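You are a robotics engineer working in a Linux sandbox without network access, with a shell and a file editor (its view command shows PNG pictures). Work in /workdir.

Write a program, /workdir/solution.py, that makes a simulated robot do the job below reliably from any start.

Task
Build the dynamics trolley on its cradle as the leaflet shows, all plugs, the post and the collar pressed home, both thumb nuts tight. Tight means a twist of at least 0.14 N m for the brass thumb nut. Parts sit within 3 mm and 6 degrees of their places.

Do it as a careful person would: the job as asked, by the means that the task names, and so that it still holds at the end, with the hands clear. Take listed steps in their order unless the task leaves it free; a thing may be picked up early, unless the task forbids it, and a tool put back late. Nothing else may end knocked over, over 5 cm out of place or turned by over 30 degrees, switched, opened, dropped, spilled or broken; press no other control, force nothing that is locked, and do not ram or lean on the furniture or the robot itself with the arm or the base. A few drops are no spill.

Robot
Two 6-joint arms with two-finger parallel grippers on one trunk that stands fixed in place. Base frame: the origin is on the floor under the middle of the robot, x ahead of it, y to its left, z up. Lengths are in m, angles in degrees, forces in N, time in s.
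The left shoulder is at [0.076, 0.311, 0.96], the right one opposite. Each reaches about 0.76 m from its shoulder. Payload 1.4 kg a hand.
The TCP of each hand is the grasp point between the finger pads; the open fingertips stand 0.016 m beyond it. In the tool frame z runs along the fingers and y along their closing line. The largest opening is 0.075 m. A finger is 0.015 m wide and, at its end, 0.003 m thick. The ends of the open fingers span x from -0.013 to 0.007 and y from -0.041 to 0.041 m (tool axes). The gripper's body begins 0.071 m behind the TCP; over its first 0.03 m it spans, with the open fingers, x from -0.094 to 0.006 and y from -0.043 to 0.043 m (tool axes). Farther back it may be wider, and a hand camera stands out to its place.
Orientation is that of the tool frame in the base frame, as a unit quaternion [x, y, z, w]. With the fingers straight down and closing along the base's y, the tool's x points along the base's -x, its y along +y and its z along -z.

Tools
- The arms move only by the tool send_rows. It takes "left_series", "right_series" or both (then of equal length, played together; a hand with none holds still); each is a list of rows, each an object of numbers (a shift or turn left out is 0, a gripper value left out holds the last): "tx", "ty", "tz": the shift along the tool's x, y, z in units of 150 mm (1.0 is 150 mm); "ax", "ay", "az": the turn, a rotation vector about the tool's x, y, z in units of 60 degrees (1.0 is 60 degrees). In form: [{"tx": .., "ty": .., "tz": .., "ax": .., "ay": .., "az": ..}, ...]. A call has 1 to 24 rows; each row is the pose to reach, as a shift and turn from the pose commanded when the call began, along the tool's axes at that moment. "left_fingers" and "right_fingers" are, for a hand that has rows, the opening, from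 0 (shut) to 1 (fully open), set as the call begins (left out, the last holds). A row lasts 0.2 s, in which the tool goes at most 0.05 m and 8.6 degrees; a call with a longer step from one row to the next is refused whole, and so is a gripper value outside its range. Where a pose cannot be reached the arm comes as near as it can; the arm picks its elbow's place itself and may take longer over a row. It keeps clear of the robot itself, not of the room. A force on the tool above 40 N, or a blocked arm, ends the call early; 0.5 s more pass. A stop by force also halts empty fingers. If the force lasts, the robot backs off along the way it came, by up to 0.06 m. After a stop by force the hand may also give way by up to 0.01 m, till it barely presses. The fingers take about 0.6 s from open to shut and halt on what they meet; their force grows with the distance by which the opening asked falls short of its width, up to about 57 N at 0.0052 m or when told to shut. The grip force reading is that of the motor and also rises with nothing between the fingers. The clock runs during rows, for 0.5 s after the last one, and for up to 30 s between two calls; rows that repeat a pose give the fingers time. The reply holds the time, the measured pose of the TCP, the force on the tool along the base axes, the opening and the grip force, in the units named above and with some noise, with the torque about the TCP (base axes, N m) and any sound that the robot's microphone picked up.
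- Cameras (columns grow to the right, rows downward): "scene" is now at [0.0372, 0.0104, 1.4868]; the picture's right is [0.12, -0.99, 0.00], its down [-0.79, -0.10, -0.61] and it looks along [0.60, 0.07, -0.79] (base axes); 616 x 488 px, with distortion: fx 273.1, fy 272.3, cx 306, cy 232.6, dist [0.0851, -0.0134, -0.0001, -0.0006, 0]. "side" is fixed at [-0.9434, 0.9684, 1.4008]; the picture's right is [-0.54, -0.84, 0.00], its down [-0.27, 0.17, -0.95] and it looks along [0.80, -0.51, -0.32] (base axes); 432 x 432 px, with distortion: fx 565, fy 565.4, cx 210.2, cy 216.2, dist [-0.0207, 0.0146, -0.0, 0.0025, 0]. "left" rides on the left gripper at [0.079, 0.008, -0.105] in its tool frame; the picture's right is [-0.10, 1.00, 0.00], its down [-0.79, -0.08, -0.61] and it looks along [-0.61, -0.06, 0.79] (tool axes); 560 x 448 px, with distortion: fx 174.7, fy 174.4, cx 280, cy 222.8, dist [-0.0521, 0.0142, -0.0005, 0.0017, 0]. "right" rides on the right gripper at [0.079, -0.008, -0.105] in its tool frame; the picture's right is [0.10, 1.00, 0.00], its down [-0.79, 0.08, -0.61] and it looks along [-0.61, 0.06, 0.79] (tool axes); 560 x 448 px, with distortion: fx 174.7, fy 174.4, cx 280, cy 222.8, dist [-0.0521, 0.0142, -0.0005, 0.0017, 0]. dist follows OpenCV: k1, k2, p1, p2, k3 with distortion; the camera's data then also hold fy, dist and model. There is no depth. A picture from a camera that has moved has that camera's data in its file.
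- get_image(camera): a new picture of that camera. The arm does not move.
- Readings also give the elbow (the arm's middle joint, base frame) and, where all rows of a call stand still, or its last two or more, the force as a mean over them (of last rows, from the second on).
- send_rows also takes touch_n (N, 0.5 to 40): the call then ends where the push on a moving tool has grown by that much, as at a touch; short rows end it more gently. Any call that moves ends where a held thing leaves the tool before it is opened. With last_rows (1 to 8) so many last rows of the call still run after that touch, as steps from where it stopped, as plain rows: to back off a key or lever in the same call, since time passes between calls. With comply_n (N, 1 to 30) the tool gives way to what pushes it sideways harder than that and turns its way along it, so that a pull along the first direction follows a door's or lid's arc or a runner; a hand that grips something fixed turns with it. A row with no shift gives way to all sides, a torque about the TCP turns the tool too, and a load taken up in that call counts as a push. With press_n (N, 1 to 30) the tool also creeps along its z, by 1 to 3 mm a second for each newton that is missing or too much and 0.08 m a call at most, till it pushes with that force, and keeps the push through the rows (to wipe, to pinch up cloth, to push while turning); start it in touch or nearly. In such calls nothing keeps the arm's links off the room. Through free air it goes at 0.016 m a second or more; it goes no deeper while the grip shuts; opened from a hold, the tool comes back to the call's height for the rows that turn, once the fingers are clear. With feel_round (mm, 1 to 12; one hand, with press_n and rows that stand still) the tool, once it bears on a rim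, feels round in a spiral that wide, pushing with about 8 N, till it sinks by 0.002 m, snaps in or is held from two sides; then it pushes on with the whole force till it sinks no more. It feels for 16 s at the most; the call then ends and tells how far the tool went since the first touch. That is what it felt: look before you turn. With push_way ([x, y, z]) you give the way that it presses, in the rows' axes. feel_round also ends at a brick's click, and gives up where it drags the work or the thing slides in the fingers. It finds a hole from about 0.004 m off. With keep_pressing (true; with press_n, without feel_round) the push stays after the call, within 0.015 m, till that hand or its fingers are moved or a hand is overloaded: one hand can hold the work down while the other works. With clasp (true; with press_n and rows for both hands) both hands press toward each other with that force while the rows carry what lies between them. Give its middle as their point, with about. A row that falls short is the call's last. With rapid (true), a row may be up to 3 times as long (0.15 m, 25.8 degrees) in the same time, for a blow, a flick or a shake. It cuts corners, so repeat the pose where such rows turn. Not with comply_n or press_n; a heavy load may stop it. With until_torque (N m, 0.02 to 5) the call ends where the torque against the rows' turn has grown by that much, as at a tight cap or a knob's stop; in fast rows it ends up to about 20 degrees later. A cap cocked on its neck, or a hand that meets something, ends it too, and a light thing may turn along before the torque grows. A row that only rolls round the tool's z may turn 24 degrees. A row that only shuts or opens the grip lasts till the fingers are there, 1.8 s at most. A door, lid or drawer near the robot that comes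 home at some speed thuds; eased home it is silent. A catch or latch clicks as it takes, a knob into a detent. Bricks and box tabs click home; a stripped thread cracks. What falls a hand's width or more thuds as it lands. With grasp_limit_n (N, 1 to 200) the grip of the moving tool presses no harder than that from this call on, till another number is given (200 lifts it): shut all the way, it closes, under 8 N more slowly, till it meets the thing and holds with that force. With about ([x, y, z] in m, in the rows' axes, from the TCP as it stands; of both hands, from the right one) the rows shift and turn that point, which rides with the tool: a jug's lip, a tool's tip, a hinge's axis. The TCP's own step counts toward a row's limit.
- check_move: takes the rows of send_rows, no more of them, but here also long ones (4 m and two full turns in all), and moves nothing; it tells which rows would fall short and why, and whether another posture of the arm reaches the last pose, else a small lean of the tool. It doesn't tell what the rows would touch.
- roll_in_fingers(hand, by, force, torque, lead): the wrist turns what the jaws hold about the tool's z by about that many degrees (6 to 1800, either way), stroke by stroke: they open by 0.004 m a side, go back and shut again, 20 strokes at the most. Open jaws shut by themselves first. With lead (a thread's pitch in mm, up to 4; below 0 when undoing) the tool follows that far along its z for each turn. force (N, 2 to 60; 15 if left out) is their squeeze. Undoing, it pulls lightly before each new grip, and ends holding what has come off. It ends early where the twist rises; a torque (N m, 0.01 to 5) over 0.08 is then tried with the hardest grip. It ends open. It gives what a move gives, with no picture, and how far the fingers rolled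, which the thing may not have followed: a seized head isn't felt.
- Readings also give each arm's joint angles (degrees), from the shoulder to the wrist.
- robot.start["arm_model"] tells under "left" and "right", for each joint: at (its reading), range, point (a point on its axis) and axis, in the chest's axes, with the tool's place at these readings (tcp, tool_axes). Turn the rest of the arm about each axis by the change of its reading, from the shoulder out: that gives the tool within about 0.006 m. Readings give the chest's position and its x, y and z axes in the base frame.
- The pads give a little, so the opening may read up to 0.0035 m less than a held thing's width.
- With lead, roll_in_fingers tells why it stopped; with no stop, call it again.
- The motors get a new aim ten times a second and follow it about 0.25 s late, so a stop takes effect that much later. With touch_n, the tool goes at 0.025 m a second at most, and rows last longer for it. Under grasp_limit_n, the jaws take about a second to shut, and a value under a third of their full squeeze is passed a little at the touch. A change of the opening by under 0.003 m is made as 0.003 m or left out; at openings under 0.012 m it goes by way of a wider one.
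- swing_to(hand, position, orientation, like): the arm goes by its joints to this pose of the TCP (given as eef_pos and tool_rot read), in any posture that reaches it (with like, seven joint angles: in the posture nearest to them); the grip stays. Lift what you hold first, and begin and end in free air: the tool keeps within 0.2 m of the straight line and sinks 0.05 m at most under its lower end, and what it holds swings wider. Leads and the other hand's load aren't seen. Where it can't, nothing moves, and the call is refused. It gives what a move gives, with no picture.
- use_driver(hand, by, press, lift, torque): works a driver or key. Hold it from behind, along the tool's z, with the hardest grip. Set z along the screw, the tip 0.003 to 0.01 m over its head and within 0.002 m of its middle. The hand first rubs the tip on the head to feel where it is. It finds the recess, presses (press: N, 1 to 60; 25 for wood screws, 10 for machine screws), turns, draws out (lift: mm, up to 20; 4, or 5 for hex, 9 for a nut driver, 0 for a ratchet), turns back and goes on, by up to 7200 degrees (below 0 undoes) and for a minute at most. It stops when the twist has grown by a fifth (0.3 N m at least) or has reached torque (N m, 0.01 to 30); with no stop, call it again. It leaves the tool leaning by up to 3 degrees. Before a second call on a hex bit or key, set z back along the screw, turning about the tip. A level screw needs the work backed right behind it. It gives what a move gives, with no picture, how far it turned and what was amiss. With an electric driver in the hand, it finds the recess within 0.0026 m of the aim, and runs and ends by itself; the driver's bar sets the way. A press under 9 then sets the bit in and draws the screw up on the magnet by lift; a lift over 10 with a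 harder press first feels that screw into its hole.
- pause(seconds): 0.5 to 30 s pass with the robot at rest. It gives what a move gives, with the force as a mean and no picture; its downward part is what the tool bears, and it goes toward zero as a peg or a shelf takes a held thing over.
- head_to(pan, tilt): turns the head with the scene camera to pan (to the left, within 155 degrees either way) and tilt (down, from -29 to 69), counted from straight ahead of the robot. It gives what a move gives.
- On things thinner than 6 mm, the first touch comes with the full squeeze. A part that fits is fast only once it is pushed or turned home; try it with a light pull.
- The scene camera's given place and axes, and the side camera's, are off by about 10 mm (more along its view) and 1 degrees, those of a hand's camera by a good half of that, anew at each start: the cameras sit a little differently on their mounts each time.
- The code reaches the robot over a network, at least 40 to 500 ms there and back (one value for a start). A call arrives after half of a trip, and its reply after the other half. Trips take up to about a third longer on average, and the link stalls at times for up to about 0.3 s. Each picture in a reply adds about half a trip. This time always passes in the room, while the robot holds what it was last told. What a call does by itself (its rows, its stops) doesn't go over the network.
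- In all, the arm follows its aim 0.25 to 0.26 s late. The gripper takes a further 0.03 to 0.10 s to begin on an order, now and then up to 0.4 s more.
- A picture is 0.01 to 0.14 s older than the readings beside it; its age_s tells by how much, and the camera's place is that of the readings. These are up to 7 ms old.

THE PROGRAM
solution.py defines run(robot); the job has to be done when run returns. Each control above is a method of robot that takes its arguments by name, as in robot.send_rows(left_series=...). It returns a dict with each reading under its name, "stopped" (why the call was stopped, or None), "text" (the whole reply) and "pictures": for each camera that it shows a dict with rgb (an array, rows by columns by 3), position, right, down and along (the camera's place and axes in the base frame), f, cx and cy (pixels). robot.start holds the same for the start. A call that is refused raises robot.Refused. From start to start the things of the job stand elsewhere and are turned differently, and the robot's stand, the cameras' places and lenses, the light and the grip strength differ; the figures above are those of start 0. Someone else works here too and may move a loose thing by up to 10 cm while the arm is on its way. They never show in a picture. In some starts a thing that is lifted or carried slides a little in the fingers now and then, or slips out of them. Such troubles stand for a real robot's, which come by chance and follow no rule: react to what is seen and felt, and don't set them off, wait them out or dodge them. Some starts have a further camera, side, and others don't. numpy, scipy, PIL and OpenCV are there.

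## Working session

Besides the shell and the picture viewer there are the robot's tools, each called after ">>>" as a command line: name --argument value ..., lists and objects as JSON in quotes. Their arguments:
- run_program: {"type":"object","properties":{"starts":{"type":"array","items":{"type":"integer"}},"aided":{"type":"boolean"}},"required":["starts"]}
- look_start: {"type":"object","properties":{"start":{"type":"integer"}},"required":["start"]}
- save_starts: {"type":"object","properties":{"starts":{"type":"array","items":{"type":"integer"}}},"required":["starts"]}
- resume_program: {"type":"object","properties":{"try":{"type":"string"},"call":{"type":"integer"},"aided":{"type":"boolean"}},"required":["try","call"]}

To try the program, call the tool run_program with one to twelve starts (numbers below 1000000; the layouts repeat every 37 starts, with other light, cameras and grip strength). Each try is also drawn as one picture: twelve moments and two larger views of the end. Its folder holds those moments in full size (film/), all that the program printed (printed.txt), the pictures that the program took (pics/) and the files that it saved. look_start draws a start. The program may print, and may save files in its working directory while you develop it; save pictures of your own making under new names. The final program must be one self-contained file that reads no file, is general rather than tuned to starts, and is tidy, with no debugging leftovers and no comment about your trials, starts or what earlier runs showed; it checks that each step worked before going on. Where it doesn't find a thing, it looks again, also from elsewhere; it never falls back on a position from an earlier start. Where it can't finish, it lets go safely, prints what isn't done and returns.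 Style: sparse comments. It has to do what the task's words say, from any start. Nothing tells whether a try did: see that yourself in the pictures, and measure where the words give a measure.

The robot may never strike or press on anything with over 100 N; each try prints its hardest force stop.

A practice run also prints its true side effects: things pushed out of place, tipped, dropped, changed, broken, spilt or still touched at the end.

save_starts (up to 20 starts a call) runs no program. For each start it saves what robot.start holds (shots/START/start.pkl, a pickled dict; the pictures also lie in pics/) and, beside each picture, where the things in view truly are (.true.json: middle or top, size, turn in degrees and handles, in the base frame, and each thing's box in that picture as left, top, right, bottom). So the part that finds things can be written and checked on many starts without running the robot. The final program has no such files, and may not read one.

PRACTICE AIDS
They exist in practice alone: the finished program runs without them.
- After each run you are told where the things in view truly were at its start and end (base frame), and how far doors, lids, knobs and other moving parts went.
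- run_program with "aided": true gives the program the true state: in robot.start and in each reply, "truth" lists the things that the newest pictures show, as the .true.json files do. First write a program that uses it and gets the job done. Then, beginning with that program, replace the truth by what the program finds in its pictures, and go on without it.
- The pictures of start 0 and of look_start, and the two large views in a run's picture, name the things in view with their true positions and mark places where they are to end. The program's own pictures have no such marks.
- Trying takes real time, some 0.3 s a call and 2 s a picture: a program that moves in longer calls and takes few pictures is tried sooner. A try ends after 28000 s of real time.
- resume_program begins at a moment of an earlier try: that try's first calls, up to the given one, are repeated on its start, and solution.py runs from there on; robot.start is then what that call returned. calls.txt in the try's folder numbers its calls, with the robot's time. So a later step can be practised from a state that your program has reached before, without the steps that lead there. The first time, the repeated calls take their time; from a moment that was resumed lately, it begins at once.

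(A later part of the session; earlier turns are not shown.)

```bash
cd /workdir && cat src/j_build.py
```

```text
class Handler(Planner):
    """Picks parts up, passes them on and lays them down."""

    def holder(self, part):
        return part.parent if part.parent in self.hands else None

    def grip_on(self, part):
        hand = part.parent
        return Grip(hand, inv(part.local), hand.width)

    def way_out(self, hand, tool, width):
        """An opening, and the direction in which the open fingers get clear most freely."""
        options, back = [], -tool[:3, 2]
        inward = unit((hand.chain.points[0] - tool[:3, 3]) * (1, 1, 0))
        for play, way in itertools.product((PLAY, PLAY + 4, PLAY + 10), unit(np.array([EZ, EZ + back, back, back + 0.6 * inward]))):
            opening = min(max(width + play, 13), 75)
            tools = np.array([at(*way * d) @ tool for d in range(0, 46, 5)])
            gaps = self.gaps(tools, hand_points(hand.name, opening), 7)
            options.append((gaps.min() + 0.5 * gaps.mean() + 0.3 * min(hand.room(tools).min(), 8), opening, way))
        return max(options, key=lambda option: option[0])[1:]

    def let_go(self, hand):
        hand.held = None
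        opening, way = self.way_out(hand, hand.pose, max(hand.width, hand.opening - PLAY))
        self.relax(hand, opening)
        self.slide(hand, at(*way * 40) @ hand.pose, 8)

    def back_off(self, hand, part):
        """Leaves a part to the other hand."""
        hand.held = None
        self.relax(hand, max(hand.width + PLAY, hand.opening, 13))
        self.slide(hand, hand.pose @ at(z=-35 - stand_off(part, Grip(hand, inv(part.pose) @ hand.pose, 0))), 8)

    def shut(self, hand, part, width, squeeze):
        self.relax(hand, 0, grasp_limit_n=squeeze)
        hand.width, hand.emptied = width, False
        for _ in range(3):
            if hand.opening > width + 1:
                self.relax(hand)
        if not self.grips_something(hand) or hand.opening > width + 2:
            part.missed.append(part.middle)
            raise Trouble(f'the {hand.name} fingers missed the {part.name}')

    @staticmethod
    def grips_something(hand):
        return hand.opening > hand.width - 4.5 and not (hand.emptied and hand.opening < 3)

    def check_hold(self, part):
        if not self.grips_something(self.holder(part)):
            raise Trouble(f'the {part.name} slipped out')

    def advance(self, part, grip, way, distance):
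        """Lines the open fingers up with a part, and goes along the way to that distance from the grip."""
        hand, tool, slack = grip.hand, part.pose @ grip.pose, 2.5 if distance else 1.2
        near = at(*way * ((hand.pose - tool)[:3, 3] @ way)) @ tool
        self.settle(hand, near, apply(near, (0, 0, 12)), spread((slack, slack, 2 * slack), 1.25 * slack), 3)
        self.slide(hand, at(*way * distance) @ tool, 6, free=False)

    def close_on(self, part, grip, way):
        hand, tool = grip.hand, part.pose @ grip.pose
        part.failed.append(grip.pose)
        self.advance(part, grip, way, 0)
        for slack in (spread((0.9, 0.9, 0.8), 1.5), spread(2.2, 3.5)):
            if self.settle(hand, tool, apply(tool, (0, 0, 12)), slack, 4) * slack[0] > 2.2:
                self.relax(hand)
            if np.abs((tool - hand.pose) @ (0, 0, 12, 1)).max() < 3.4 and angle(tool, hand.pose) < 6:
                break
        else:
            raise Trouble(f'the {hand.name} fingers do not get to the {part.name}')
        self.shut(hand, part, grip.width, 200)
        part.failed.pop()
        hand.held = part

    def approach(self, part, grip):
        """Brings the open fingers close to a part that stands still and makes sure that it is there; returns their way out."""
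        hand, tool = grip.hand, part.pose @ grip.pose
        opening, way = self.way_out(hand, tool, grip.width)
        near = min(stand_off(part, grip, way @ tool[:3, :3]), 38)
        self.travel(hand, at(*way * (near + 25)) @ tool, opening)
        score = self.look(hand, *self.surroundings(part), part).get(part, 0)
        if score >= part.kind.shows:
            self.advance(part, grip, way, near)
            if self.look(hand, *self.surroundings(part), part).get(part, score) > score - 0.45:
                return way
        raise Trouble(f'the {part.name} is not where it was')

    def grasp(self, part, grip):
        self.close_on(part, grip, self.approach(part, grip))
        part.loosen(spread((0.4, 0.4, 0.1), (0.3, 0.3, 1)))
        self.look(grip.hand, *self.surroundings(part), part)
        part.rested, part.slid = part.pose, False
        part.attach(grip.hand)
        part.loosen(spread(0.25, 0.7))
        self.draw_out(part)
        self.slide(grip.hand, at(z=32) @ grip.hand.pose, 6, free=False)
        self.check_hold(part)
        part.loosen(spread((0.5, 0.1, 0.5), (0.3, 1.5, 0.3)), grip.hand.pose)

    def draw_out(self, part):
        """Lifts a plug that was pressed in vain by a little. If it holds back or the trolley comes along, it is set down again."""
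        hand, start, seat = self.holder(part), self.holder(part).pose, part.carrier.pose @ part.place
        if not part.forced or norm((part.pose - seat)[:3, 3]) > 25:
            return
        self.slide(hand, at(z=part.travel + 6) @ start, 4, free=False)
        saved = self.belief.save()
        self.chassis.loosen(spread((2, 2, 5), (3, 3, 1)))
        self.look(hand, *self.family(self.cradle))
        dragged = (part.carrier.pose @ part.place - seat)[2, 3] > 4
        self.belief.restore(saved)
        part.forced = part.stuck = dragged or (hand.pose - start)[2, 3] < 0.5 * (part.travel + 6)
        if part.stuck:
            self.slide(hand, start, 4, free=False)
            self.chassis.loosen(spread((1.5, 1.5, 1), (0.7, 0.7, 1)))
            raise Trouble(f'the {part.name} is stuck')

    def shift_board(self, way, whim):
        """Slides the emptied board over the table by the stand in its middle."""
        knob, board = self.knob, self.knob.parent
        hand, (poses, widths, costs, *_) = self.nearest_hands(knob.middle)[0], knob.kind.grips
        stand = Stand(self, hand, knob, knob.pose, poses, widths, 24, 1)
        stand.costs[hand.room(at(*way) @ stand.tools) < 8] = np.inf
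        chosen = stand.choice(costs + whim * self.belief.random.random(len(costs)), 1)
        if not chosen:
            raise Trouble('no hand can shift the board')
        grip = Grip(hand, inv(knob.pose) @ stand.best(chosen[0])[1], widths[chosen[0]])
        self.close_on(knob, grip, self.approach(knob, grip))
        start, lead = hand.pose, 0
        try:
            for _ in range(4):
                self.slide(hand, at(*way + lead) @ start, 6, free=False)
                short = (way - (hand.pose - start)[:3, 3]) * (1, 1, 0)
                if norm(short) < 8:
                    break
                lead = np.clip(lead + short, -40, 40)
            self.relax(hand)
        finally:
            moved = (hand.pose - start)[:3, 3] * (1, 1, 0)
            board.put(self.table, at(*moved) @ board.local, spread((6, 6, 0.2), (0.05, 0.05, 5)))
        self.let_go(hand)
        self.look_over(hand, board)

    def draw_near(self, card, whim):
        """Draws the card's board closer if the arms are too short to take the card by its faces."""
        poses, widths, *_ = card.kind.grips
        middle, inward = card.parent.pose[:3, 3], -card.parent.pose[:3, 1]
        pulls = [pull for pull in range(20, 140, 10) if (middle + pull * inward)[0] > max(self.table.shape.low[0, 0] + 45, 355)]

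        def room(pull):
            stands = [Stand(self, hand, card, at(*pull * inward) @ card.pose, poses, widths, 32, 1) for hand in self.hands]
            return max(stand.room[stand.costs < np.inf].max(initial=0) for stand in stands)

        if pulls and room(0) < 22:
            self.shift_board(next((pull for pull in pulls if room(pull - 8) > 28), pulls[-1]) * inward, whim)

    def put_back(self, attempt=0):
        """Returns the board to where it stood, if it has been drawn closer."""
        board = self.knob.parent

        def way():
            return (self.cradle.pose @ board.place - board.pose)[:3, 3] * (1, 1, 0)

        if board.place is None:
            return
        if norm(way()) > 15:
            self.shift_board(way(), 0.5 * attempt)
        if norm(way()) > 22:
            raise Trouble('the board is not back in its place')

    def study(self, eyes, part, *others, trust=1):
        """Looks at a held part and at other things, and follows the part if it has slid in the fingers."""
        hand = self.holder(part)
        self.check_hold(part)
        for eye in eyes:
            self.look(eye, *(body for body in others if body is not eye))
        swings = (0.4, 0.5, 0.7) if part.kind.pressed else (0.4, 1.5, 4)
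        guesses = [(part.local, spread((shift, 0.1, shift), (0.2, swing, 0.2))) for shift, swing in zip((0.15, 2, 5), swings)]
        if part.kind.shows > 0:
            guesses += [(at(z=10) @ turn(EY, a) @ at(z=-10) @ part.local, spread((4, 0.1, 4), (0.2, 10, 0.2))) for a in (-20, 20, -45, 45)]
        if self.locate(part, eyes, guesses, hand.pose, trust) < 0.15 and len(eyes) > 1 and hand.opening < 3:
            hand.emptied = True
            raise Trouble(f'the {part.name} does not show in the fingers')

    @staticmethod
    def widest(part, grip):
        """How far the fingers may open to take a part from the other hand."""
        openings = np.clip(grip.width + PLAY + np.array([9, 6, 3, 0]), 13, 75)
        tools = part.pose @ grip.pose @ np.array([[at(z=-z)] for z in range(0, 41, 8)])
        points = apply(tools, hand_points(grip.hand.name, openings))
        gaps = np.min([body.shape.distance(apply(inv(body.pose), points), 4) for body in (part, part.parent)], (0, 1, 3))
        return openings[np.argmax(gaps > gaps[-1] - 0.2)]

    def hand_over(self, part, grip):
        giver, taker = self.holder(part), grip.hand
        for spare in (10, 3):
            pose = self.meeting(part, self.grip_on(part), grip, spare)
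            if pose is not None:
                break
        else:
            raise Trouble(f'the hands cannot meet at the {part.name}')
        near, opening = stand_off(part, grip), self.widest(part, grip)
        waiting = grip.pose @ at(z=-25 - near)
        self.travel(giver, pose @ inv(part.local))
        if self.route(taker, taker.joints(pose @ waiting)) is None:
            self.travel(taker, pose @ waiting, opening)
            self.travel(giver, pose @ inv(part.local), shoo=False)
        self.travel(taker, part.pose @ waiting, opening, shoo=False)
        self.study([giver, taker], part, *self.on_table(), *self.hands)
        if self.hands_gap(self.grip_on(part), grip) < 1:
            raise Trouble(f'the {part.name} has slid in the fingers')
        self.advance(part, grip, -taker.pose[:3, 2], near)
        self.study([giver, taker], part, *self.on_table(), *self.hands)
        self.close_on(part, grip, -taker.pose[:3, 2])
        part.loosen(spread(0.3, 1))
        self.look(giver, part)
        self.look(taker, part)
        part.attach(taker)
        self.back_off(giver, part)
        part.loosen(spread(0.3, 1))
        self.study([taker, giver], part)

    def set_down(self, part):
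        """Lays a held part on a free spot of the table."""
        hand, kind = self.holder(part), part.kind
        near = self.table.shape.low[0, 0] + 70
        spots = np.array([(near + x, y, TABLE) for x in range(0, 150, 20) for y in range(-240, 241, 30)], float)
        free = self.gaps(np.eye(4), spots[:, None] + 12 * EZ, 150, [self.table]) - kind.shape.radius
        spots = spots[np.argsort(-np.minimum(free, 40) - 0.03 * hand.side * spots[:, 1])[:8]]
        rests = [rest @ same for rest in resting_poses(kind) for same in kind.same]
        hanging = turn(EY, 180) @ part.local
        rests.append(at(*-apply(hanging, kind.shape.centre) * (1, 1, 0)) @ hanging)
        points, options = np.vstack([self.load_points(hand), hand_points(hand.name, hand.opening + PLAY)]), []
        for rest in rests:
            tool = rest @ inv(part.local)
            tool = at(z=0.5 - apply(tool, points)[:, 2].min()) @ tool
            drop = apply(tool @ part.local, kind.shape.corners)[:, 2].min()
            tools = np.array([at(*spot) @ turn(EZ, yaw) @ tool for spot in spots for yaw in range(0, 360, 20)])
            room = np.minimum(hand.room(tools), hand.room(at(z=40) @ tools))
            shaky = kind.round and (abs(rest[2, 2]) < 0.5) != (part.name == 'post')
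            costs = 0.3 * drop + tool[2, 2] + 3 * (rest is rests[-1]) + 4 * shaky - 0.03 * np.minimum(room, 25)
            options += [(cost, T) for cost, T in zip(costs[room > 6], tools[room > 6])]
        for _, tool in sorted(options, key=lambda option: option[0])[:300]:
            if self.gaps(tool, points, 12, [self.table]) >= 12:
                self.travel(hand, at(z=35) @ tool)
                self.slide(hand, tool, 5, free=False)
                part.attach(self.table)
                return self.let_go(hand)
        raise Trouble(f'there is no room to lay the {part.name} down')


class Fitter(Handler):
    """Sets held parts into their seats."""

    # In N: down, aside and outward.
    PUSHES = ((11, 0, 0), (15, 0, 0), (15, 3, 0), (15, -3, 0), (19, 0, 0), (19, 4, 0), (19, -4, 0), (19, 0, 4), (19, 0, -4),
              (22, 0, 0), (22, 4, 0), (22, -4, 0), (25, 0, 0), (28, 0, 0))

    def watch(self, hand, part, tool, around):
        """Takes the free hand's camera to where it sees a part, held with that tool pose, from another side; returns that hand."""
        other, point = self.other(hand), apply(tool @ part.local, part.shape.centre)
        self.send(other, [other.aim], 13)
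        tools, sights, lengths = self.viewpoints(other, point, 130, 0.03)
        own = unit(point - (tool @ hand.mount)[:3, 3])
        merits = norm(np.cross(sights, own)) * norm(sights[:, :2]) ** 0.5 / lengths
        if part.kind.thin:
            merits *= (sights @ tool[:3, 1]) ** 2
        points = apply(tools, np.vstack([hand_points(other.name, other.opening, False), (-44, 0, -150), (-44, 0, -200)]))
        merits *= (other.side * (points[..., 1] - point[1])).min(1) > -45
        for q in (hand.q, hand.joints(tool)):
            merits *= hand.shape.distance(apply(inv(hand.pose_at(q)), points), 25).min(1) >= 25
            merits *= norm(points[:, :, None] - hand.spheres(q)[8:]).min((1, 2)) > 70
        bodies, found = self.bodies(), []
        wanted = [bodies.index(b) for b in around + [part]]
        for k in np.argsort(-merits)[:min(np.count_nonzero(merits), 300)]:
            q = other.joints(tools[k])
            if (all(norm(sights[k] - sights[j]) > 0.15 for _, j in found)
                    and all(self.arms_gap(other, q, p, 22) >= 22 for p in (hand.q, hand.joints(tool)))
                    and self.clearance(other, [q], 20)[0] >= 20):
                scene = [(b.shape, tools[k] if b is other else b.pose) for b in bodies]
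                outline = Outline(other.picture, tools[k] @ other.camera.local, scene, wanted)
< truncated lines 280-374 >
... self.feelers(part)[0][0]
        self.follow(hand, [hand.q + d * up for d in np.linspace(0, way, max(int(abs(way) / 5), 2) + 1)[1:]], free=False)

    def sound(self, part):
        """Sets the post on the rim of its hole, since a picture hardly tells how far it has slid along its length."""
        if part.name != 'post':
            return
        hand, (moves, ways) = self.holder(part), self.feelers(part)
        touching = at(*8 * ways[0], part.travel) @ part.carrier.pose @ part.place @ inv(part.local)
        self.slide(hand, hand.pose_at(hand.nearest(touching) + max(self.height(part) - part.travel, 7) * moves[0]), 5, free=False)
        self.sink(part, part.travel - 4.5)
        self.push(hand, -4 * EZ, part.pose[:3, 3])
        part.local = part.local @ at(z=part.travel - self.seen_offset(part)[2])
        self.lift_off(part)

    def lift_off(self, part):
        hand = self.holder(part)
        if self.height(part) < part.travel - 7:
            self.slide(hand, at(z=part.travel - self.height(part)) @ hand.pose, 4, free=False)
        self.sink(part, part.travel + 7 + 4 * part.kind.corner.any())
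        part.loosen(spread((0.2, 0.05, 0.2), (0.1, 0.5, 0.1)), hand.pose)

    def hovering(self, part, askew):
        """The tool's pose from which the shoulder alone lowers a part to its seat, or askew to it."""
        hand, up = self.holder(part), self.feelers(part)[0][0]
        touching = at(z=part.travel) @ part.carrier.pose @ part.place @ askew @ inv(part.local)
        return hand.pose_at(hand.nearest(touching) + (6 + 2 * part.kind.corner.any()) * up)

    def line_up(self, part, eyes, trust, askew=np.eye(4)):
        before = part.local
        self.slide(self.holder(part), self.hovering(part, askew), 5, free=False)
        self.study(eyes, part, *self.family(self.cradle), trust=trust)
        if not trust or abs((inv(before) @ part.local)[2, 3]) > 0.7:
            self.sound(part)

    def lower(self, part, askew=np.eye(4)):
        hand, tool = self.holder(part), self.hovering(part, askew)
        if norm((tool - hand.pose)[:3, 3]) > 4:
            self.slide(hand, tool, 5, free=False)
        self.settle(hand, tool, (tool @ part.local)[:3, 3], spread((0.55, 0.55, 1.8), 1.0), 6)
        self.sink(part, part.travel - 4.5)
        if self.height(part) > part.travel + 7:
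            part.local = inv(hand.pose) @ at(z=part.travel - self.height(part)) @ part.pose
            part.slid, part.forced = True, part.kind.pressed
            raise Trouble(f'the {part.name} touches too soon')

    def peck(self, part, eyes):
        """Lowers a part at one place after another, the likeliest first, sweeps it sideways there and yields."""
        hand = self.holder(part)
        outward = unit((part.pose[:3, 3] - hand.chain.points[0]) * (1, 1, 0))
        axes = np.array([outward, np.cross(EZ, outward)])
        places = np.stack(np.mgrid[-9:9.1:0.25, -9:9.1:0.25], -1)
        # The part may have slid along the pads unseen.
        closing = axes @ unit(hand.pose[:3, 1] * (1, 1, 0))
        part.tries += 1
        odds = fresh = bell(norm(places) / min(0.7 + 0.8 * part.tries, 3.5)) + 0.06 * bell(places @ closing / 1.3) * bell(norm(places) / 4.5)

        def swept(place):
            radial, sideways = np.moveaxis(places - place, -1, 0)
            return 0.8 * bell(radial / part.kind.play) * bell((sideways / 3) ** 3)

        seen = part.local
        for k in range(12):
            if k % 4 == 0:
                self.line_up(part, eyes, k == 0)
                odds, seen = fresh if norm((part.local - seen)[:3, 3]) > 2 else odds, part.local
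            best = places.reshape(-1, 2)[cv2.filter2D(odds, -1, swept(0), borderType=cv2.BORDER_CONSTANT).argmax()]
            part.local = at(*-best @ axes @ hand.pose[:3, :3]) @ seen
            self.lower(part)
            odds = odds * (1 - swept(best + (outward @ self.offset(part)[0], 0)))
            self.sweep(part)
            yield
            part.local = seen

    def has_dropped(self, part):
        return self.height(part) < part.travel - (5 if part.kind.pressed else 3.5)

    def sweep(self, part, span=5.5):
        """Bears lightly on a part and draws it to both sides with the first joint alone, till it drops or is held."""
        hand, (moves, ways) = self.holder(part), self.feelers(part)
        bearing = self.push_aim(hand, -0.8 * EZ, part.pose[:3, 3])

        def draw_to(lead):
            aim = bearing + (lead - start) * moves[1]
            self.send(hand, [(hand.aim + aim) / 2, aim])
            return ways[0] @ self.offset(part)[0][:2]

        start = place = ways[0] @ self.offset(part)[0][:2]
        last = 0
        for way in BOTH:
            lead = place + 2.5 * way
            while span - way * place > 0.4 and abs(lead - place) < 14 and not self.has_dropped(part):
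                lead += way * np.clip(span - way * place, 1.2, 2.5)
                place, last = draw_to(lead), way
        if last:
            draw_to(place - 6 * last)

    def square_up(self, block):
        """Takes in that a block lies flat against the pads."""
        side = block.local[:3, np.abs(block.local[1, :3]).argmax()]
        tilt = np.cross(side * np.sign(side[1]), EY)
        A = twist_map(block.local) @ self.belief.between(block, block.parent)
        self.belief.learn(A[3::2], tilt[::2], np.radians([0.15, 0.15]))

    def tip_in(self, part, eyes):
        """Lowers a block with one corner low, draws it along till the walls stop that corner and yields, time after time."""
        seat, along = part.carrier.pose @ part.place, self.feelers(part)[1][1]
        ahead = np.copysign(1, along @ seat[:2, :2])
        for k, yaw in enumerate((0, 1.2, -1.2, 0, 2.4, -2.4, 3.6, -3.6)):
            askew = at(*-2.2 * ahead) @ turn(EZ, yaw) @ part.kind.rocked(*ahead)
            self.line_up(part, eyes, k < 2, askew)
            self.square_up(part)
            self.lower(part, askew)
            self.zigzag(part, along, 6.5 + k // 3)
            yield

    def zigzag(self, part, along, span, strokes=8):
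        hand, (moves, ways) = self.holder(part), self.feelers(part, along)
        start, drag, lag = ways[1] @ self.offset(part)[0][:2], 3.0, 0.0
        for k in range(1, strokes + 1):
            if self.height(part) < part.travel - 4.5:
                break
            way = (-1) ** k
            goal = np.array([2.8 * way, start + span * k / strokes])
            gap = goal - ways @ self.offset(part)[0][:2]
            change = np.array([-5, gap[0] + way * drag, max(gap[1] + lag, 0)]) @ moves
            self.send(hand, [hand.q + hand.bias + change + np.sign(change) * hand.friction(hand.q)] * 2)
            gap = goal - ways @ self.offset(part)[0][:2]
            drag, lag = np.clip(drag + 0.6 * way * gap[0], 0, 12), np.clip(lag + 0.6 * gap[1], -2, 8)

    def seen_offset(self, part):
        """The shift of a held part off its seat, from a picture, since a load bends the arm beyond its readings."""
        hand, saved = self.holder(part), self.belief.save()
        hand.loosen()
        self.look(hand, *self.family(self.cradle))
        shift = self.offset(part)[0]
        self.belief.restore(saved)
        return shift

    def gauge(self, part):
        """The height of a held part over its seat; it is infinite if the part is beside the seat."""
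        shift = self.seen_offset(part)
        aside = shift @ part.carrier.pose[:3, part.kind.thin:2]
        return shift[2] if norm(aside) < 4 + 2 * part.kind.corner.any() else np.inf

    def has_entered(self, part):
        if part.kind.pressed or self.height(part) > part.travel - 4.5:
            self.push(self.holder(part), -(6 if part.kind.pressed else 2.5) * EZ, part.pose[:3, 3])
        return self.height(part) < part.travel - 2 and self.gauge(part) < part.travel - 2.3

    def slide_home(self, part):
        self.slide(self.holder(part), at(z=-1) @ part.carrier.pose @ part.place @ inv(part.local), 4, free=False)

    def lower_home(self, part):
        """Takes a loose part that has entered down to its seat; returns whether it got there."""
        hand = self.holder(part)
        for again in (False, True):
            self.slide_home(part)
            if again:
                self.sweep(part)
            self.push(hand, -3 * EZ, part.pose[:3, 3])
            if self.gauge(part) < part.kind.falls + 0.5:
                self.relax(hand)
                return True
        return False

    def centre(self, card, eyes):
        """Shifts the card along its slot till it stands in the middle."""
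        hand = self.holder(card)
        for _ in range(5):
            self.study(eyes, card, *self.family(self.cradle))
            if self.lengthwise(card) < 1.2:
                break
            tool = at(z=3) @ card.carrier.pose @ card.place @ inv(card.local)
            self.slide(hand, tool, 4, free=False)
            self.settle(hand, tool, (tool @ card.local)[:3, 3], spread((0.6, 0.6, 2), 2), 3)

    def press_home(self, part):
        hand = self.holder(part)
        other = self.other(hand)
        if self.height(part) > 7:
            self.slide_home(part)
        if np.abs(other.q - other.home).max() > 0.1:
            self.travel(other, other.home, shoo=False)
        self.press(hand, part, part.pose[:3, 3], self.PUSHES[:4])
        # Under a harder push a block would swing in the fingers, and so would a part that its seat does not guide.
        if part.kind.round and not part.snapped and self.gauge(part) < part.travel - 4:
            self.press(hand, part, part.pose[:3, 3], self.PUSHES[4:])
        if not part.snapped:
            part.loosen(spread((0.7, 0.2, 1.5), (0.3, 2, 0.3)), hand.pose)
            self.study([hand], part, *self.family(self.cradle))
            if not self.is_started(part):
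                self.draw_out(part)
                raise Trouble(f'the {part.name} has come out of its seat')
        return [hand]

    def press(self, hand, part, point, pushes):
        """Pushes down on a part, ever harder, till it snaps home. Rocking frees it if it is wedged."""
        outward = unit((point - hand.chain.points[0]) * (1, 1, 0))

        def is_borne(force):
            # The arm counts as blocked when its aim lies too deep; a push that leans outward needs less depth.
            aim = self.push_aim(hand, force, point)
            depth = unstep(inv(hand.chain.pose(hand.q)) @ hand.chain.pose(aim))
            return norm(depth[:3]) < 215 and np.degrees(norm(depth[3:])) < 35 and hand.chain.room(aim, 19) > 1

        part.forced = True
        with contextlib.suppress(Trouble):
            for size, aside, out in pushes:
                forces = [(out + size * slant) * outward + aside * np.cross(EZ, outward) - size * EZ for slant in (0, 0.12, 0.25, -0.15)]
                force = next(filter(is_borne, forces), None)
                if force is None or part.snapped and size > 11 or norm(hand.force) > 35:
                    break
                self.push(hand, force, point)
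        for size in (1.5, 0):
            self.push(hand, -size * EZ, point)

    def poke(self, part, choice):
        """Presses a part that stands in its seat home with the fingertips."""
        top = (part.carrier.pose @ part.place)[:3, 3] + part.kind.shape.high[:, 2].max() * EZ
        opening, options = part.kind.poke, []
        leans = np.array([turn(EZ, yaw) @ turn(EY, 180 - lean) for yaw in range(0, 360, 15) for lean in range(-60, 61, 10)])
        ends = apply(leans, TIPS)
        lowest = np.where(np.abs(ends[:, :1, 2] - ends[:, 1:, 2]) < 1, ends.mean(1), ends[np.arange(len(ends)), ends[..., 2].argmin(1)])
        leans[:, :3, 3] = top - lowest
        for hand in self.hands:
            room = np.minimum(hand.room(leans), hand.room(at(z=30) @ leans))
            tools, room = leans[room > 0], room[room > 0]
            if len(tools):
                gaps = self.gaps(tools, hand_points(hand.name, opening), 5, [part])
                costs = 2 * tools[:, 2, 2] - 0.05 * np.minimum(room, 20) - 0.2 * gaps + 0.002 * norm(top - hand.chain.points[0])
                costs += 0.1 * np.abs(hand.joints(tools)[:, 5]) + 0.5 * choice * self.belief.random.random(len(costs))
                options += [(cost, hand, T) for cost, T in zip(costs[gaps > 1.5], tools[gaps > 1.5])]
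        if not options:
            raise Trouble(f'no fingertip gets at the {part.name}')
        _, hand, tool = min(options, key=lambda option: option[0])
        self.travel(hand, at(z=self.height(part) + 30) @ tool, 25)
        self.look(hand, *self.family(self.cradle))
        top_now = apply(part.pose, part.kind.shape.high[:, 2].max() * EZ)
        if not part.kind.round:
            top_now[:2] += np.clip(top - top_now, -3, 3)[:2]
        tool, point = at(*top_now - top) @ tool, apply(inv(tool), top)
        up = np.eye(6)[1] / hand.jacobian(top_now)[2, 1]
        ready = hand.pose_at(hand.nearest(tool) + 6 * up)
        self.slide(hand, ready, 6, opening=opening)
        self.settle(hand, ready, apply(ready, point), spread((0.8, 0.8, 2), 2.5), 4)
        self.follow(hand, [hand.q - 5 * up, hand.q - 10 * up], free=False)
        self.press(hand, part, apply(hand.pose, point), self.PUSHES)
        self.slide(hand, at(z=35) @ hand.pose, 8, free=False)
        self.relax(hand, 25)
        return hand

    def review(self, part, eyes):
        """Looks how a part has come to rest at its seat; returns how well it shows."""
        self.chassis.loosen(spread((0.3, 0.3, 0.05), (0.05, 0.05, 0.2)))
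        for eye in eyes:
            self.look(eye, *self.surroundings(part))
        guesses = [(part.local, spread((0.7, 0.7, 1.5), 2)), (part.place, spread(0.5, 1)), (part.local, spread(4, 8))]
        return self.locate(part, eyes, guesses[:3 if part.kind.shows > 0 else 2])

    def confirm(self, part, eyes, by_sight):
        """Sees that a part which has been let go is home, and presses it again if it has not snapped.

        With by_sight, a push fit counts as home without a snap if it looks so."""
        stuck, part.stuck = part.stuck, False
        score = 1 if part.snapped or not eyes else self.review(part, eyes)
        for choice in range(3):
            if stuck and not self.is_started(part):
                part.put(part.carrier, at(z=part.travel / 2) @ part.place, spread(1, 1))
            if part.kind.pressed and not part.snapped and self.is_started(part):
                hand = self.poke(part, choice)
                score = 1 if part.snapped else self.review(part, [hand])
        if part.kind.pressed:
            home = part.snapped or by_sight and self.is_home(part) and score > part.kind.shows
        elif part.kind.thin:
            home = self.is_home(part) and score > 0.3
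        else:
            home = self.is_home(part) or score < 0.3
        if not home:
            raise Trouble(f'the {part.name} is not home')
        part.put(part.carrier, part.place, spread(0.4, 0.5))
        part.seated = True
```

```bash
cd /workdir && sed -n 275,380p src/j_build.py
```

```text
            if (all(norm(sights[k] - sights[j]) > 0.15 for _, j in found)
                    and all(self.arms_gap(other, q, p, 22) >= 22 for p in (hand.q, hand.joints(tool)))
                    and self.clearance(other, [q], 20)[0] >= 20):
                scene = [(b.shape, tools[k] if b is other else b.pose) for b in bodies]
                outline = Outline(other.picture, tools[k] @ other.camera.local, scene, wanted)
                mine = outline.body == wanted[-1]
                near = ~mine & (norm(outline.points - point) < 60)
                found.append((merits[k] * np.sqrt(mine.sum() * near.sum()) * lengths[k] ** 0.5, k))
                if len(found) == 10:
                    break
        for _, k in sorted(found, reverse=True):
            path = self.route(other, other.joints(tools[k]), 0)
            if path:
                self.follow(other, path)
                return [other]
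        return []

    def examine(self, part):
        """Shows a held part to the other hand's camera in free air, since it may have slid or swung between the pads."""
        hand = self.holder(part)
        spot = at(max(self.cradle.pose[0, 3] - 150, 330), 40 * hand.side, 950)
        tools = np.array([spot @ turn(EY, 180 - pitch) for pitch in range(0, 61, 15)])
        tool = tools[hand.room(tools).argmax()]
        self.travel(hand, tool)
        eyes = [hand] + self.watch(hand, part, tool, [hand])
        for eye in eyes:
            self.look(eye, *self.on_table(), self.other(eye))
        before, fits = self.belief.save(), []
        for swing in range(-75, 76, 15) if part.kind.thin else (-10, 0, 10):
            self.belief.restore(before)
            guess = at(z=10) @ turn(EY, swing) @ at(z=-10) @ part.local, spread((3, 0.1, 3), (0.2, 7, 0.2))
            fits.append((self.locate(part, eyes, [guess], hand.pose) - 0.001 * abs(swing), self.belief.save()))
        self.belief.restore(max(fits, key=lambda fit: fit[0])[1])
        self.study(eyes, part)

    def offset(self, part):
        """The part's shift off its seat along the world's axes, and its angle to it."""
        seats = part.carrier.pose @ part.place @ part.kind.same
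        seat = seats[np.argmax((seats[:, :3, :3] * part.pose[:3, :3]).sum((1, 2)))]
        turned = rotvec(seat[:3, :3].T @ part.pose[:3, :3])
        return part.pose[:3, 3] - seat[:3, 3], np.degrees(norm(turned[:2] if part.kind.round else turned))

    def height(self, part):
        return self.offset(part)[0][2]

    def lengthwise(self, part):
        return abs(self.offset(part)[0] @ part.carrier.pose[:3, 0])

    def is_started(self, part):
        shift, degrees = self.offset(part)
        return norm(shift[:2]) < 5 and degrees < 20 and shift[2] < part.travel - 2.3

    def is_home(self, part):
        shift, degrees = self.offset(part)
        if part.kind.thin and self.lengthwise(part) > 2.3:
            return False
        return norm(shift[:2]) < 4 and degrees < 6 and shift[2] < (1.5 if part.kind.pressed else 3)

    def release(self, part):
        hand = self.holder(part)
        part.attach(part.carrier)
        self.let_go(hand)

    def insert(self, part):
        """Carries a held part to its seat and works it in; returns the hands that have it in view."""
        hand, grip = self.holder(part), self.grip_on(part)
        stand = Stand(self, hand, part, part.carrier.pose @ part.place, grip.pose[None], np.array([grip.width]), part.travel + 10, 1, True)
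        cost, tool = stand.best(0)
        if cost == np.inf:
            raise Trouble(f'the {part.name} cannot be set in with this grip')
        part.place = inv(part.carrier.pose) @ tool @ part.local
        self.travel(hand, at(z=part.travel + (27 if part.name == 'post' else 17)) @ tool)
        eyes = [hand] + self.watch(hand, part, tool, self.family(part.carrier))
        self.study(eyes, part, *self.family(self.cradle))
        self.sound(part)
        for _ in (self.tip_in if part.kind.corner.any() else self.peck)(part, eyes):
            if self.has_entered(part):
                if part.kind.pressed:
                    return self.press_home(part)
                if self.lower_home(part):
                    if part.kind.thin:
                        self.centre(part, eyes)
                    return eyes
            self.lift_off(part)
        raise Trouble(f'the {part.name} does not go in')

    def feelers(self, part, way=(0, 0)):
        """Joint moves that take a held part 1 mm up, to the side and along, each of which can be made while it rests on something."""
        J, joints = self.holder(part).jacobian((part.carrier.pose @ part.place)[:3, 3]), np.eye(6)
        up = joints[1] / J[2, 1]
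        options = [(joints[j] - up * J[2, j]) * sign for j in (2, 3) for sign in BOTH]
        along = max((move for move in options if J[:2] @ move @ way >= 0),
                    key=lambda move: norm(J[:2] @ move) / (abs(move[1]) * (1 if move[1] * up[1] < 0 else 4) + 0.1))
        moves = np.array([up, joints[0] / norm(J[:2, 0]), along / norm(J[:2] @ along)])
        return moves, moves[1:] @ J[:2].T

    def sink(self, part, height):
        """Brings a held part to a height with the shoulder alone, which does not go astray at a touch."""
        hand = self.holder(part)
        way, up = height - self.height(part), self.feelers(part)[0][0]
        self.follow(hand, [hand.q + d * up for d in np.linspace(0, way, max(int(abs(way) / 5), 2) + 1)[1:]], free=False)

    def sound(self, part):
        """Sets the post on the rim of its hole, since a picture hardly tells how far it has slid along its length."""
        if part.name != 'post':
            return
```

```bash
cd /workdir && cat src/l_run.py src/k_turn.py
```

```text
class Builder(Turner):
    """Works through the leaflet and deals with what goes wrong."""

    ATTEMPTS = 9

    def __init__(self, robot):
        super().__init__(robot)
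        self.todo = list(STEPS)

    def pick_up(self, part, whim):
        """Takes a part in hand; returns the grips that bring it to its seat."""
        if part.kind.thin and part.parent is self.knob.parent:
            self.draw_near(part, whim)
        _, grips = self.plan(part, None, whim)
        if grips is None:
            part.missed.append(part.middle)
            raise Trouble(f'no grip brings the {part.name} to its place')
        self.grasp(part, grips[0])
        return grips

    def pass_card(self, card, whim):
        """Passes the card from hand to hand till it can be set in, with a good look before each step."""
        for _ in range(5):
            self.examine(card)
            _, grips = self.plan(card, self.grip_on(card), whim)
            if grips is None:
                break
            if len(grips) > 1:
                self.hand_over(card, grips[1])
            if len(grips) < 3:
                return
        raise Trouble('no grip brings the card to its place')

    def bring(self, part, attempt):
        """Takes a part from wherever it is to its seat; returns the hands that have it in view."""
        whim, grips = 0.5 * min(attempt, 3), None
        if self.holder(part) and not part.kind.thin:
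            if attempt % 3 != 2 and not part.slid:
                _, grips = self.plan(part, self.grip_on(part), whim)
            if grips is None:
                self.set_down(part)
        if part.snapped or part.stuck:
            return []
        if not self.holder(part):
            if attempt or not part.found:
                eye = self.refind(part)
                if self.is_home(part) or part.kind.pressed and self.is_started(part) and attempt % 3 != 2:
                    return [eye]
            grips = self.pick_up(part, whim)
        if part.kind.thin and (grips is None or len(grips) > 1):
            self.pass_card(part, whim)
        else:
            for grip in grips[1:]:
                self.hand_over(part, grip)
            if attempt and part.kind.plug:
                self.examine(part)
        eyes = self.insert(part)
        self.release(part)
        return eyes

    def come_to_rest(self, hand):
        with contextlib.suppress(Trouble):
            self.relax(hand)
        part = hand.held
        if part and part.parent is not hand:
            hand.held = None
        elif part and not self.grips_something(hand):
            if hand.opening > 1.5:
                # It still hangs by a pin or an edge.
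                part.slid, hand.width, hand.emptied = True, hand.opening, False
            else:
                hand.held = None
                self.lose(part)
        if not hand.synced:
            self.swing(hand, hand.q + hand.bias)

    def get_clear(self, hand):
        other, part = self.other(hand), hand.held
        if not part and other.held and norm(hand.pose[:3, 3] - other.pose[:3, 3]) < 150:
            self.back_off(hand, other.held)
        elif part and (part.snapped or part.stuck or part.kind.pressed and self.is_started(part)):
            self.release(part)
        elif self.clearance(hand, [hand.q], 10)[0] < 10:
            if part:
                self.draw_out(part)
                self.slide(hand, at(z=part.travel + 10) @ hand.pose, 6, free=False)
            else:
                self.let_go(hand)

    def withdraw(self):
        """Gets both hands into free air, whatever they were doing."""
        loaded_first = sorted(self.hands, key=lambda hand: -norm(hand.aim - hand.q))
        empty_first = sorted(self.hands, key=lambda hand: hand.held is not None)
        for action, hands in ((self.come_to_rest, loaded_first), (self.get_clear, empty_first)):
            for hand in hands:
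                with contextlib.suppress(Trouble):
                    action(hand)

    def persist(self, what, action):
        """Calls an action with the number of the attempt till it works."""
        for attempt in range(self.ATTEMPTS):
            try:
                if attempt:
                    self.withdraw()
                return action(attempt)
            except FAULTS as trouble:
                print(f'{what.capitalize()}, attempt {attempt + 1}: {trouble}.')
        raise Trouble(f'{what} failed')

    def lean(self, card):
        """Lets the card go in a little aslant, as its slot allows, if the arms are too short to hold it upright there."""
        poses, widths, costs, *_ = card.kind.grips
        for degrees, hand in itertools.product((0, 1.5, -1.5, 3, -3, 4.5, -4.5), self.hands):
            stand = Stand(self, hand, card, card.carrier.pose @ card.place @ turn(EX, degrees), poses, widths, card.travel + 18, 1)
            stand.costs[stand.room < 4] = np.inf
            if len(stand.choice(costs, 6)) == 6:
                card.place = card.place @ turn(EX, degrees)
                return

    def mount(self, name, carrier, place, travel):
        part = self.current = min((p for p in self.parts if p.name == name and not p.seated), key=lambda p: not p.found)
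        part.carrier, part.place, part.travel = next(b for b in self.things if b.name == carrier), place, travel

        if part.kind.thin:
            self.lean(part)

        def fit(attempt):
            if not attempt:
                self.memorise()
            eyes = self.bring(part, attempt) if not part.seated else []
            if not part.seated:
                self.confirm(part, eyes, attempt > 2)
            for eye in eyes[1:]:
                self.travel(eye, eye.home)

        self.persist(f'fitting the {name}', fit)
        if name == 'nut':
            self.persist('tightening the nut', lambda attempt: self.tighten(part))
        if name == 'clip':
            # A plug can snap in a little aslant, which would show on the card.
            self.persist('pressing the clip flat', lambda attempt: attempt > 1 or self.poke(part, attempt))

    def build(self):
        self.persist('looking round', lambda attempt: self.survey())
        while self.todo:
            self.mount(*self.todo[0])
            del self.todo[0]
        self.persist('putting the board back', self.put_back)
        self.persist('parking the hands', lambda attempt: self.park())

    def give_up(self):
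        """Lays down what is held and takes the hands away, as far as that can be done."""
        def lay_down():
            for part in filter(self.holder, self.parts):
                self.set_down(part)

        for action in (self.withdraw, lay_down, self.put_back, self.park):
            try:
                action()
            except FAULTS as trouble:
                print(f'While clearing away: {trouble}.')


def run(robot):
    builder = Builder(robot)
    try:
        builder.build()
    except Trouble as trouble:
        builder.give_up()
        print(f'Stopped: {trouble}. Not done:', ', '.join(name for name, *_ in builder.todo) or 'parking the hands')
    else:
        print('The trolley is built.')
class Turner(Fitter):
    """Screws the thumb nuts down."""

    THREAD, FULL_TURN, NOTCH = 5.8, 2150, 15
    # The twist is taken well over the 0.14 N m that are asked, since the joints feel it only roughly.
    SQUEEZE, TIGHT = 42, 0.22

    def strokes(self, nut, seat):
        """A hand, and its grips in the seat's frame along the longest clockwise stroke that it can make."""
        poses, widths, costs, *_ = nut.kind.grips
        chosen = np.flatnonzero((poses[:, 2, 2] < -0.3) & (costs < costs.min() + 1))
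        best, count = (-np.inf, None, None), len(nut.kind.same)
        for hand in self.hands:
            stand = Stand(self, hand, nut, seat, poses[chosen], widths[chosen] + 4, 6, 1)
            for n, i in enumerate(chosen):
                ring = np.tile(stand.costs[n], 2)
                for first, length in itertools.product(range(count), range(4, 12)):
                    merit = length - 1.5 * ring[first:first + length].max() - 2 * costs[i]
                    if merit > best[0]:
                        tools = stand.tools[n, (first + np.arange(length)[::-1]) % count]
                        gap = self.gaps(tools, hand_points(hand.name, widths[i] + PLAY + 4), 6.5, [nut]).min()
                        steady = np.abs(np.diff(hand.joints(tools), axis=0)).max() < 1
                        merit -= 0.7 * (6.5 - gap)
                        if steady and gap > 2.5 and merit > best[0]:
                            best = merit, hand, inv(seat) @ tools
        if best[1] is None:
            raise Trouble('no hand can turn the nut')
        return best[1:]

    def nut_place(self, nut, turned):
        return at(z=-self.THREAD * min(turned / self.FULL_TURN, 1)) @ nut.place

    def arc(self, hand, nut, grips, advance):
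        """Joint angles along a stroke, which follows the thread and bears down a little."""
        places = [self.nut_place(nut, nut.turned + advance * k) for k in range(len(grips))]
        return [hand.nearest(T) for T in at(z=-0.5) @ nut.carrier.pose @ np.array(places) @ grips]

    def twists(self, hand, nut, path):
        """Makes a stroke by half notches and yields the clockwise twist that the joints give at each."""
        for before, q in zip(path, path[1:]):
            for half in np.linspace(before, q, 5)[1:].reshape(2, 2, 6):
                self.follow(hand, list(half), free=False)
                yield (hand.torque + np.cross(hand.pose[:3, 3] - nut.pose[:3, 3], hand.force) / 1000)[2]

    def tighten(self, nut):
        hand, grips = self.strokes(nut, nut.carrier.pose @ self.nut_place(nut, np.inf))
        width, sweep = nut.kind.grips.widths[0], self.NOTCH * (len(grips) - 1)
        first = Grip(hand, grips[0], width + 4)
        self.advance(nut, first, self.approach(nut, first), 0)

        def rewind():
            self.relax(hand, width + PLAY + 4)
            self.follow(hand, self.arc(hand, nut, grips, 0)[-2::-1], free=False)

        def take_hold():
            nut.local = self.nut_place(nut, nut.turned)
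            if nut.turned % 500 < sweep:
                self.look(hand, *self.surroundings(nut))
            tool = nut.pose @ grips[0]
            self.settle(hand, tool, apply(tool, (0, 0, 12)), spread(1.3, 2), 3)
            self.shut(hand, nut, width, self.SQUEEZE)

        while nut.turned + sweep < self.FULL_TURN:
            take_hold()
            self.follow(hand, self.arc(hand, nut, grips, self.NOTCH)[1:], free=False)
            nut.turned += sweep
            rewind()
        # Strokes with open fingers tell how much of the twist is the joints' own friction.
        idle = []
        for _ in range(2):
            idle.append(list(self.twists(hand, nut, self.arc(hand, nut, grips, 0))))
            rewind()
        felt, limit, tight = [0], nut.turned + sweep + 450, False
        while nut.turned < limit and not tight:
            take_hold()
            for twist, friction in zip(self.twists(hand, nut, self.arc(hand, nut, grips, self.NOTCH)), np.mean(idle, 0)):
                nut.turned += self.NOTCH / 2
                felt.append(twist - friction)
                tight = np.mean(felt[-2:]) > self.TIGHT + 0.08 * (nut.turned < self.FULL_TURN + 20)
                if tight:
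                    break
            else:
                rewind()
        self.let_go(hand)
        nut.put(nut.carrier, self.nut_place(nut, np.inf), spread((0.3, 0.3, 2.5), 0.5))
        self.look(hand, *self.family(self.cradle))
        left = self.height(nut) + self.THREAD
        if not tight or left > 2.5:
            nut.turned = self.FULL_TURN * np.clip(1 - left / self.THREAD, 0, 0.9)
            raise Trouble('the nut is not tight')
        nut.put(nut.carrier, self.nut_place(nut, np.inf), spread(0.3, 0.5))
```

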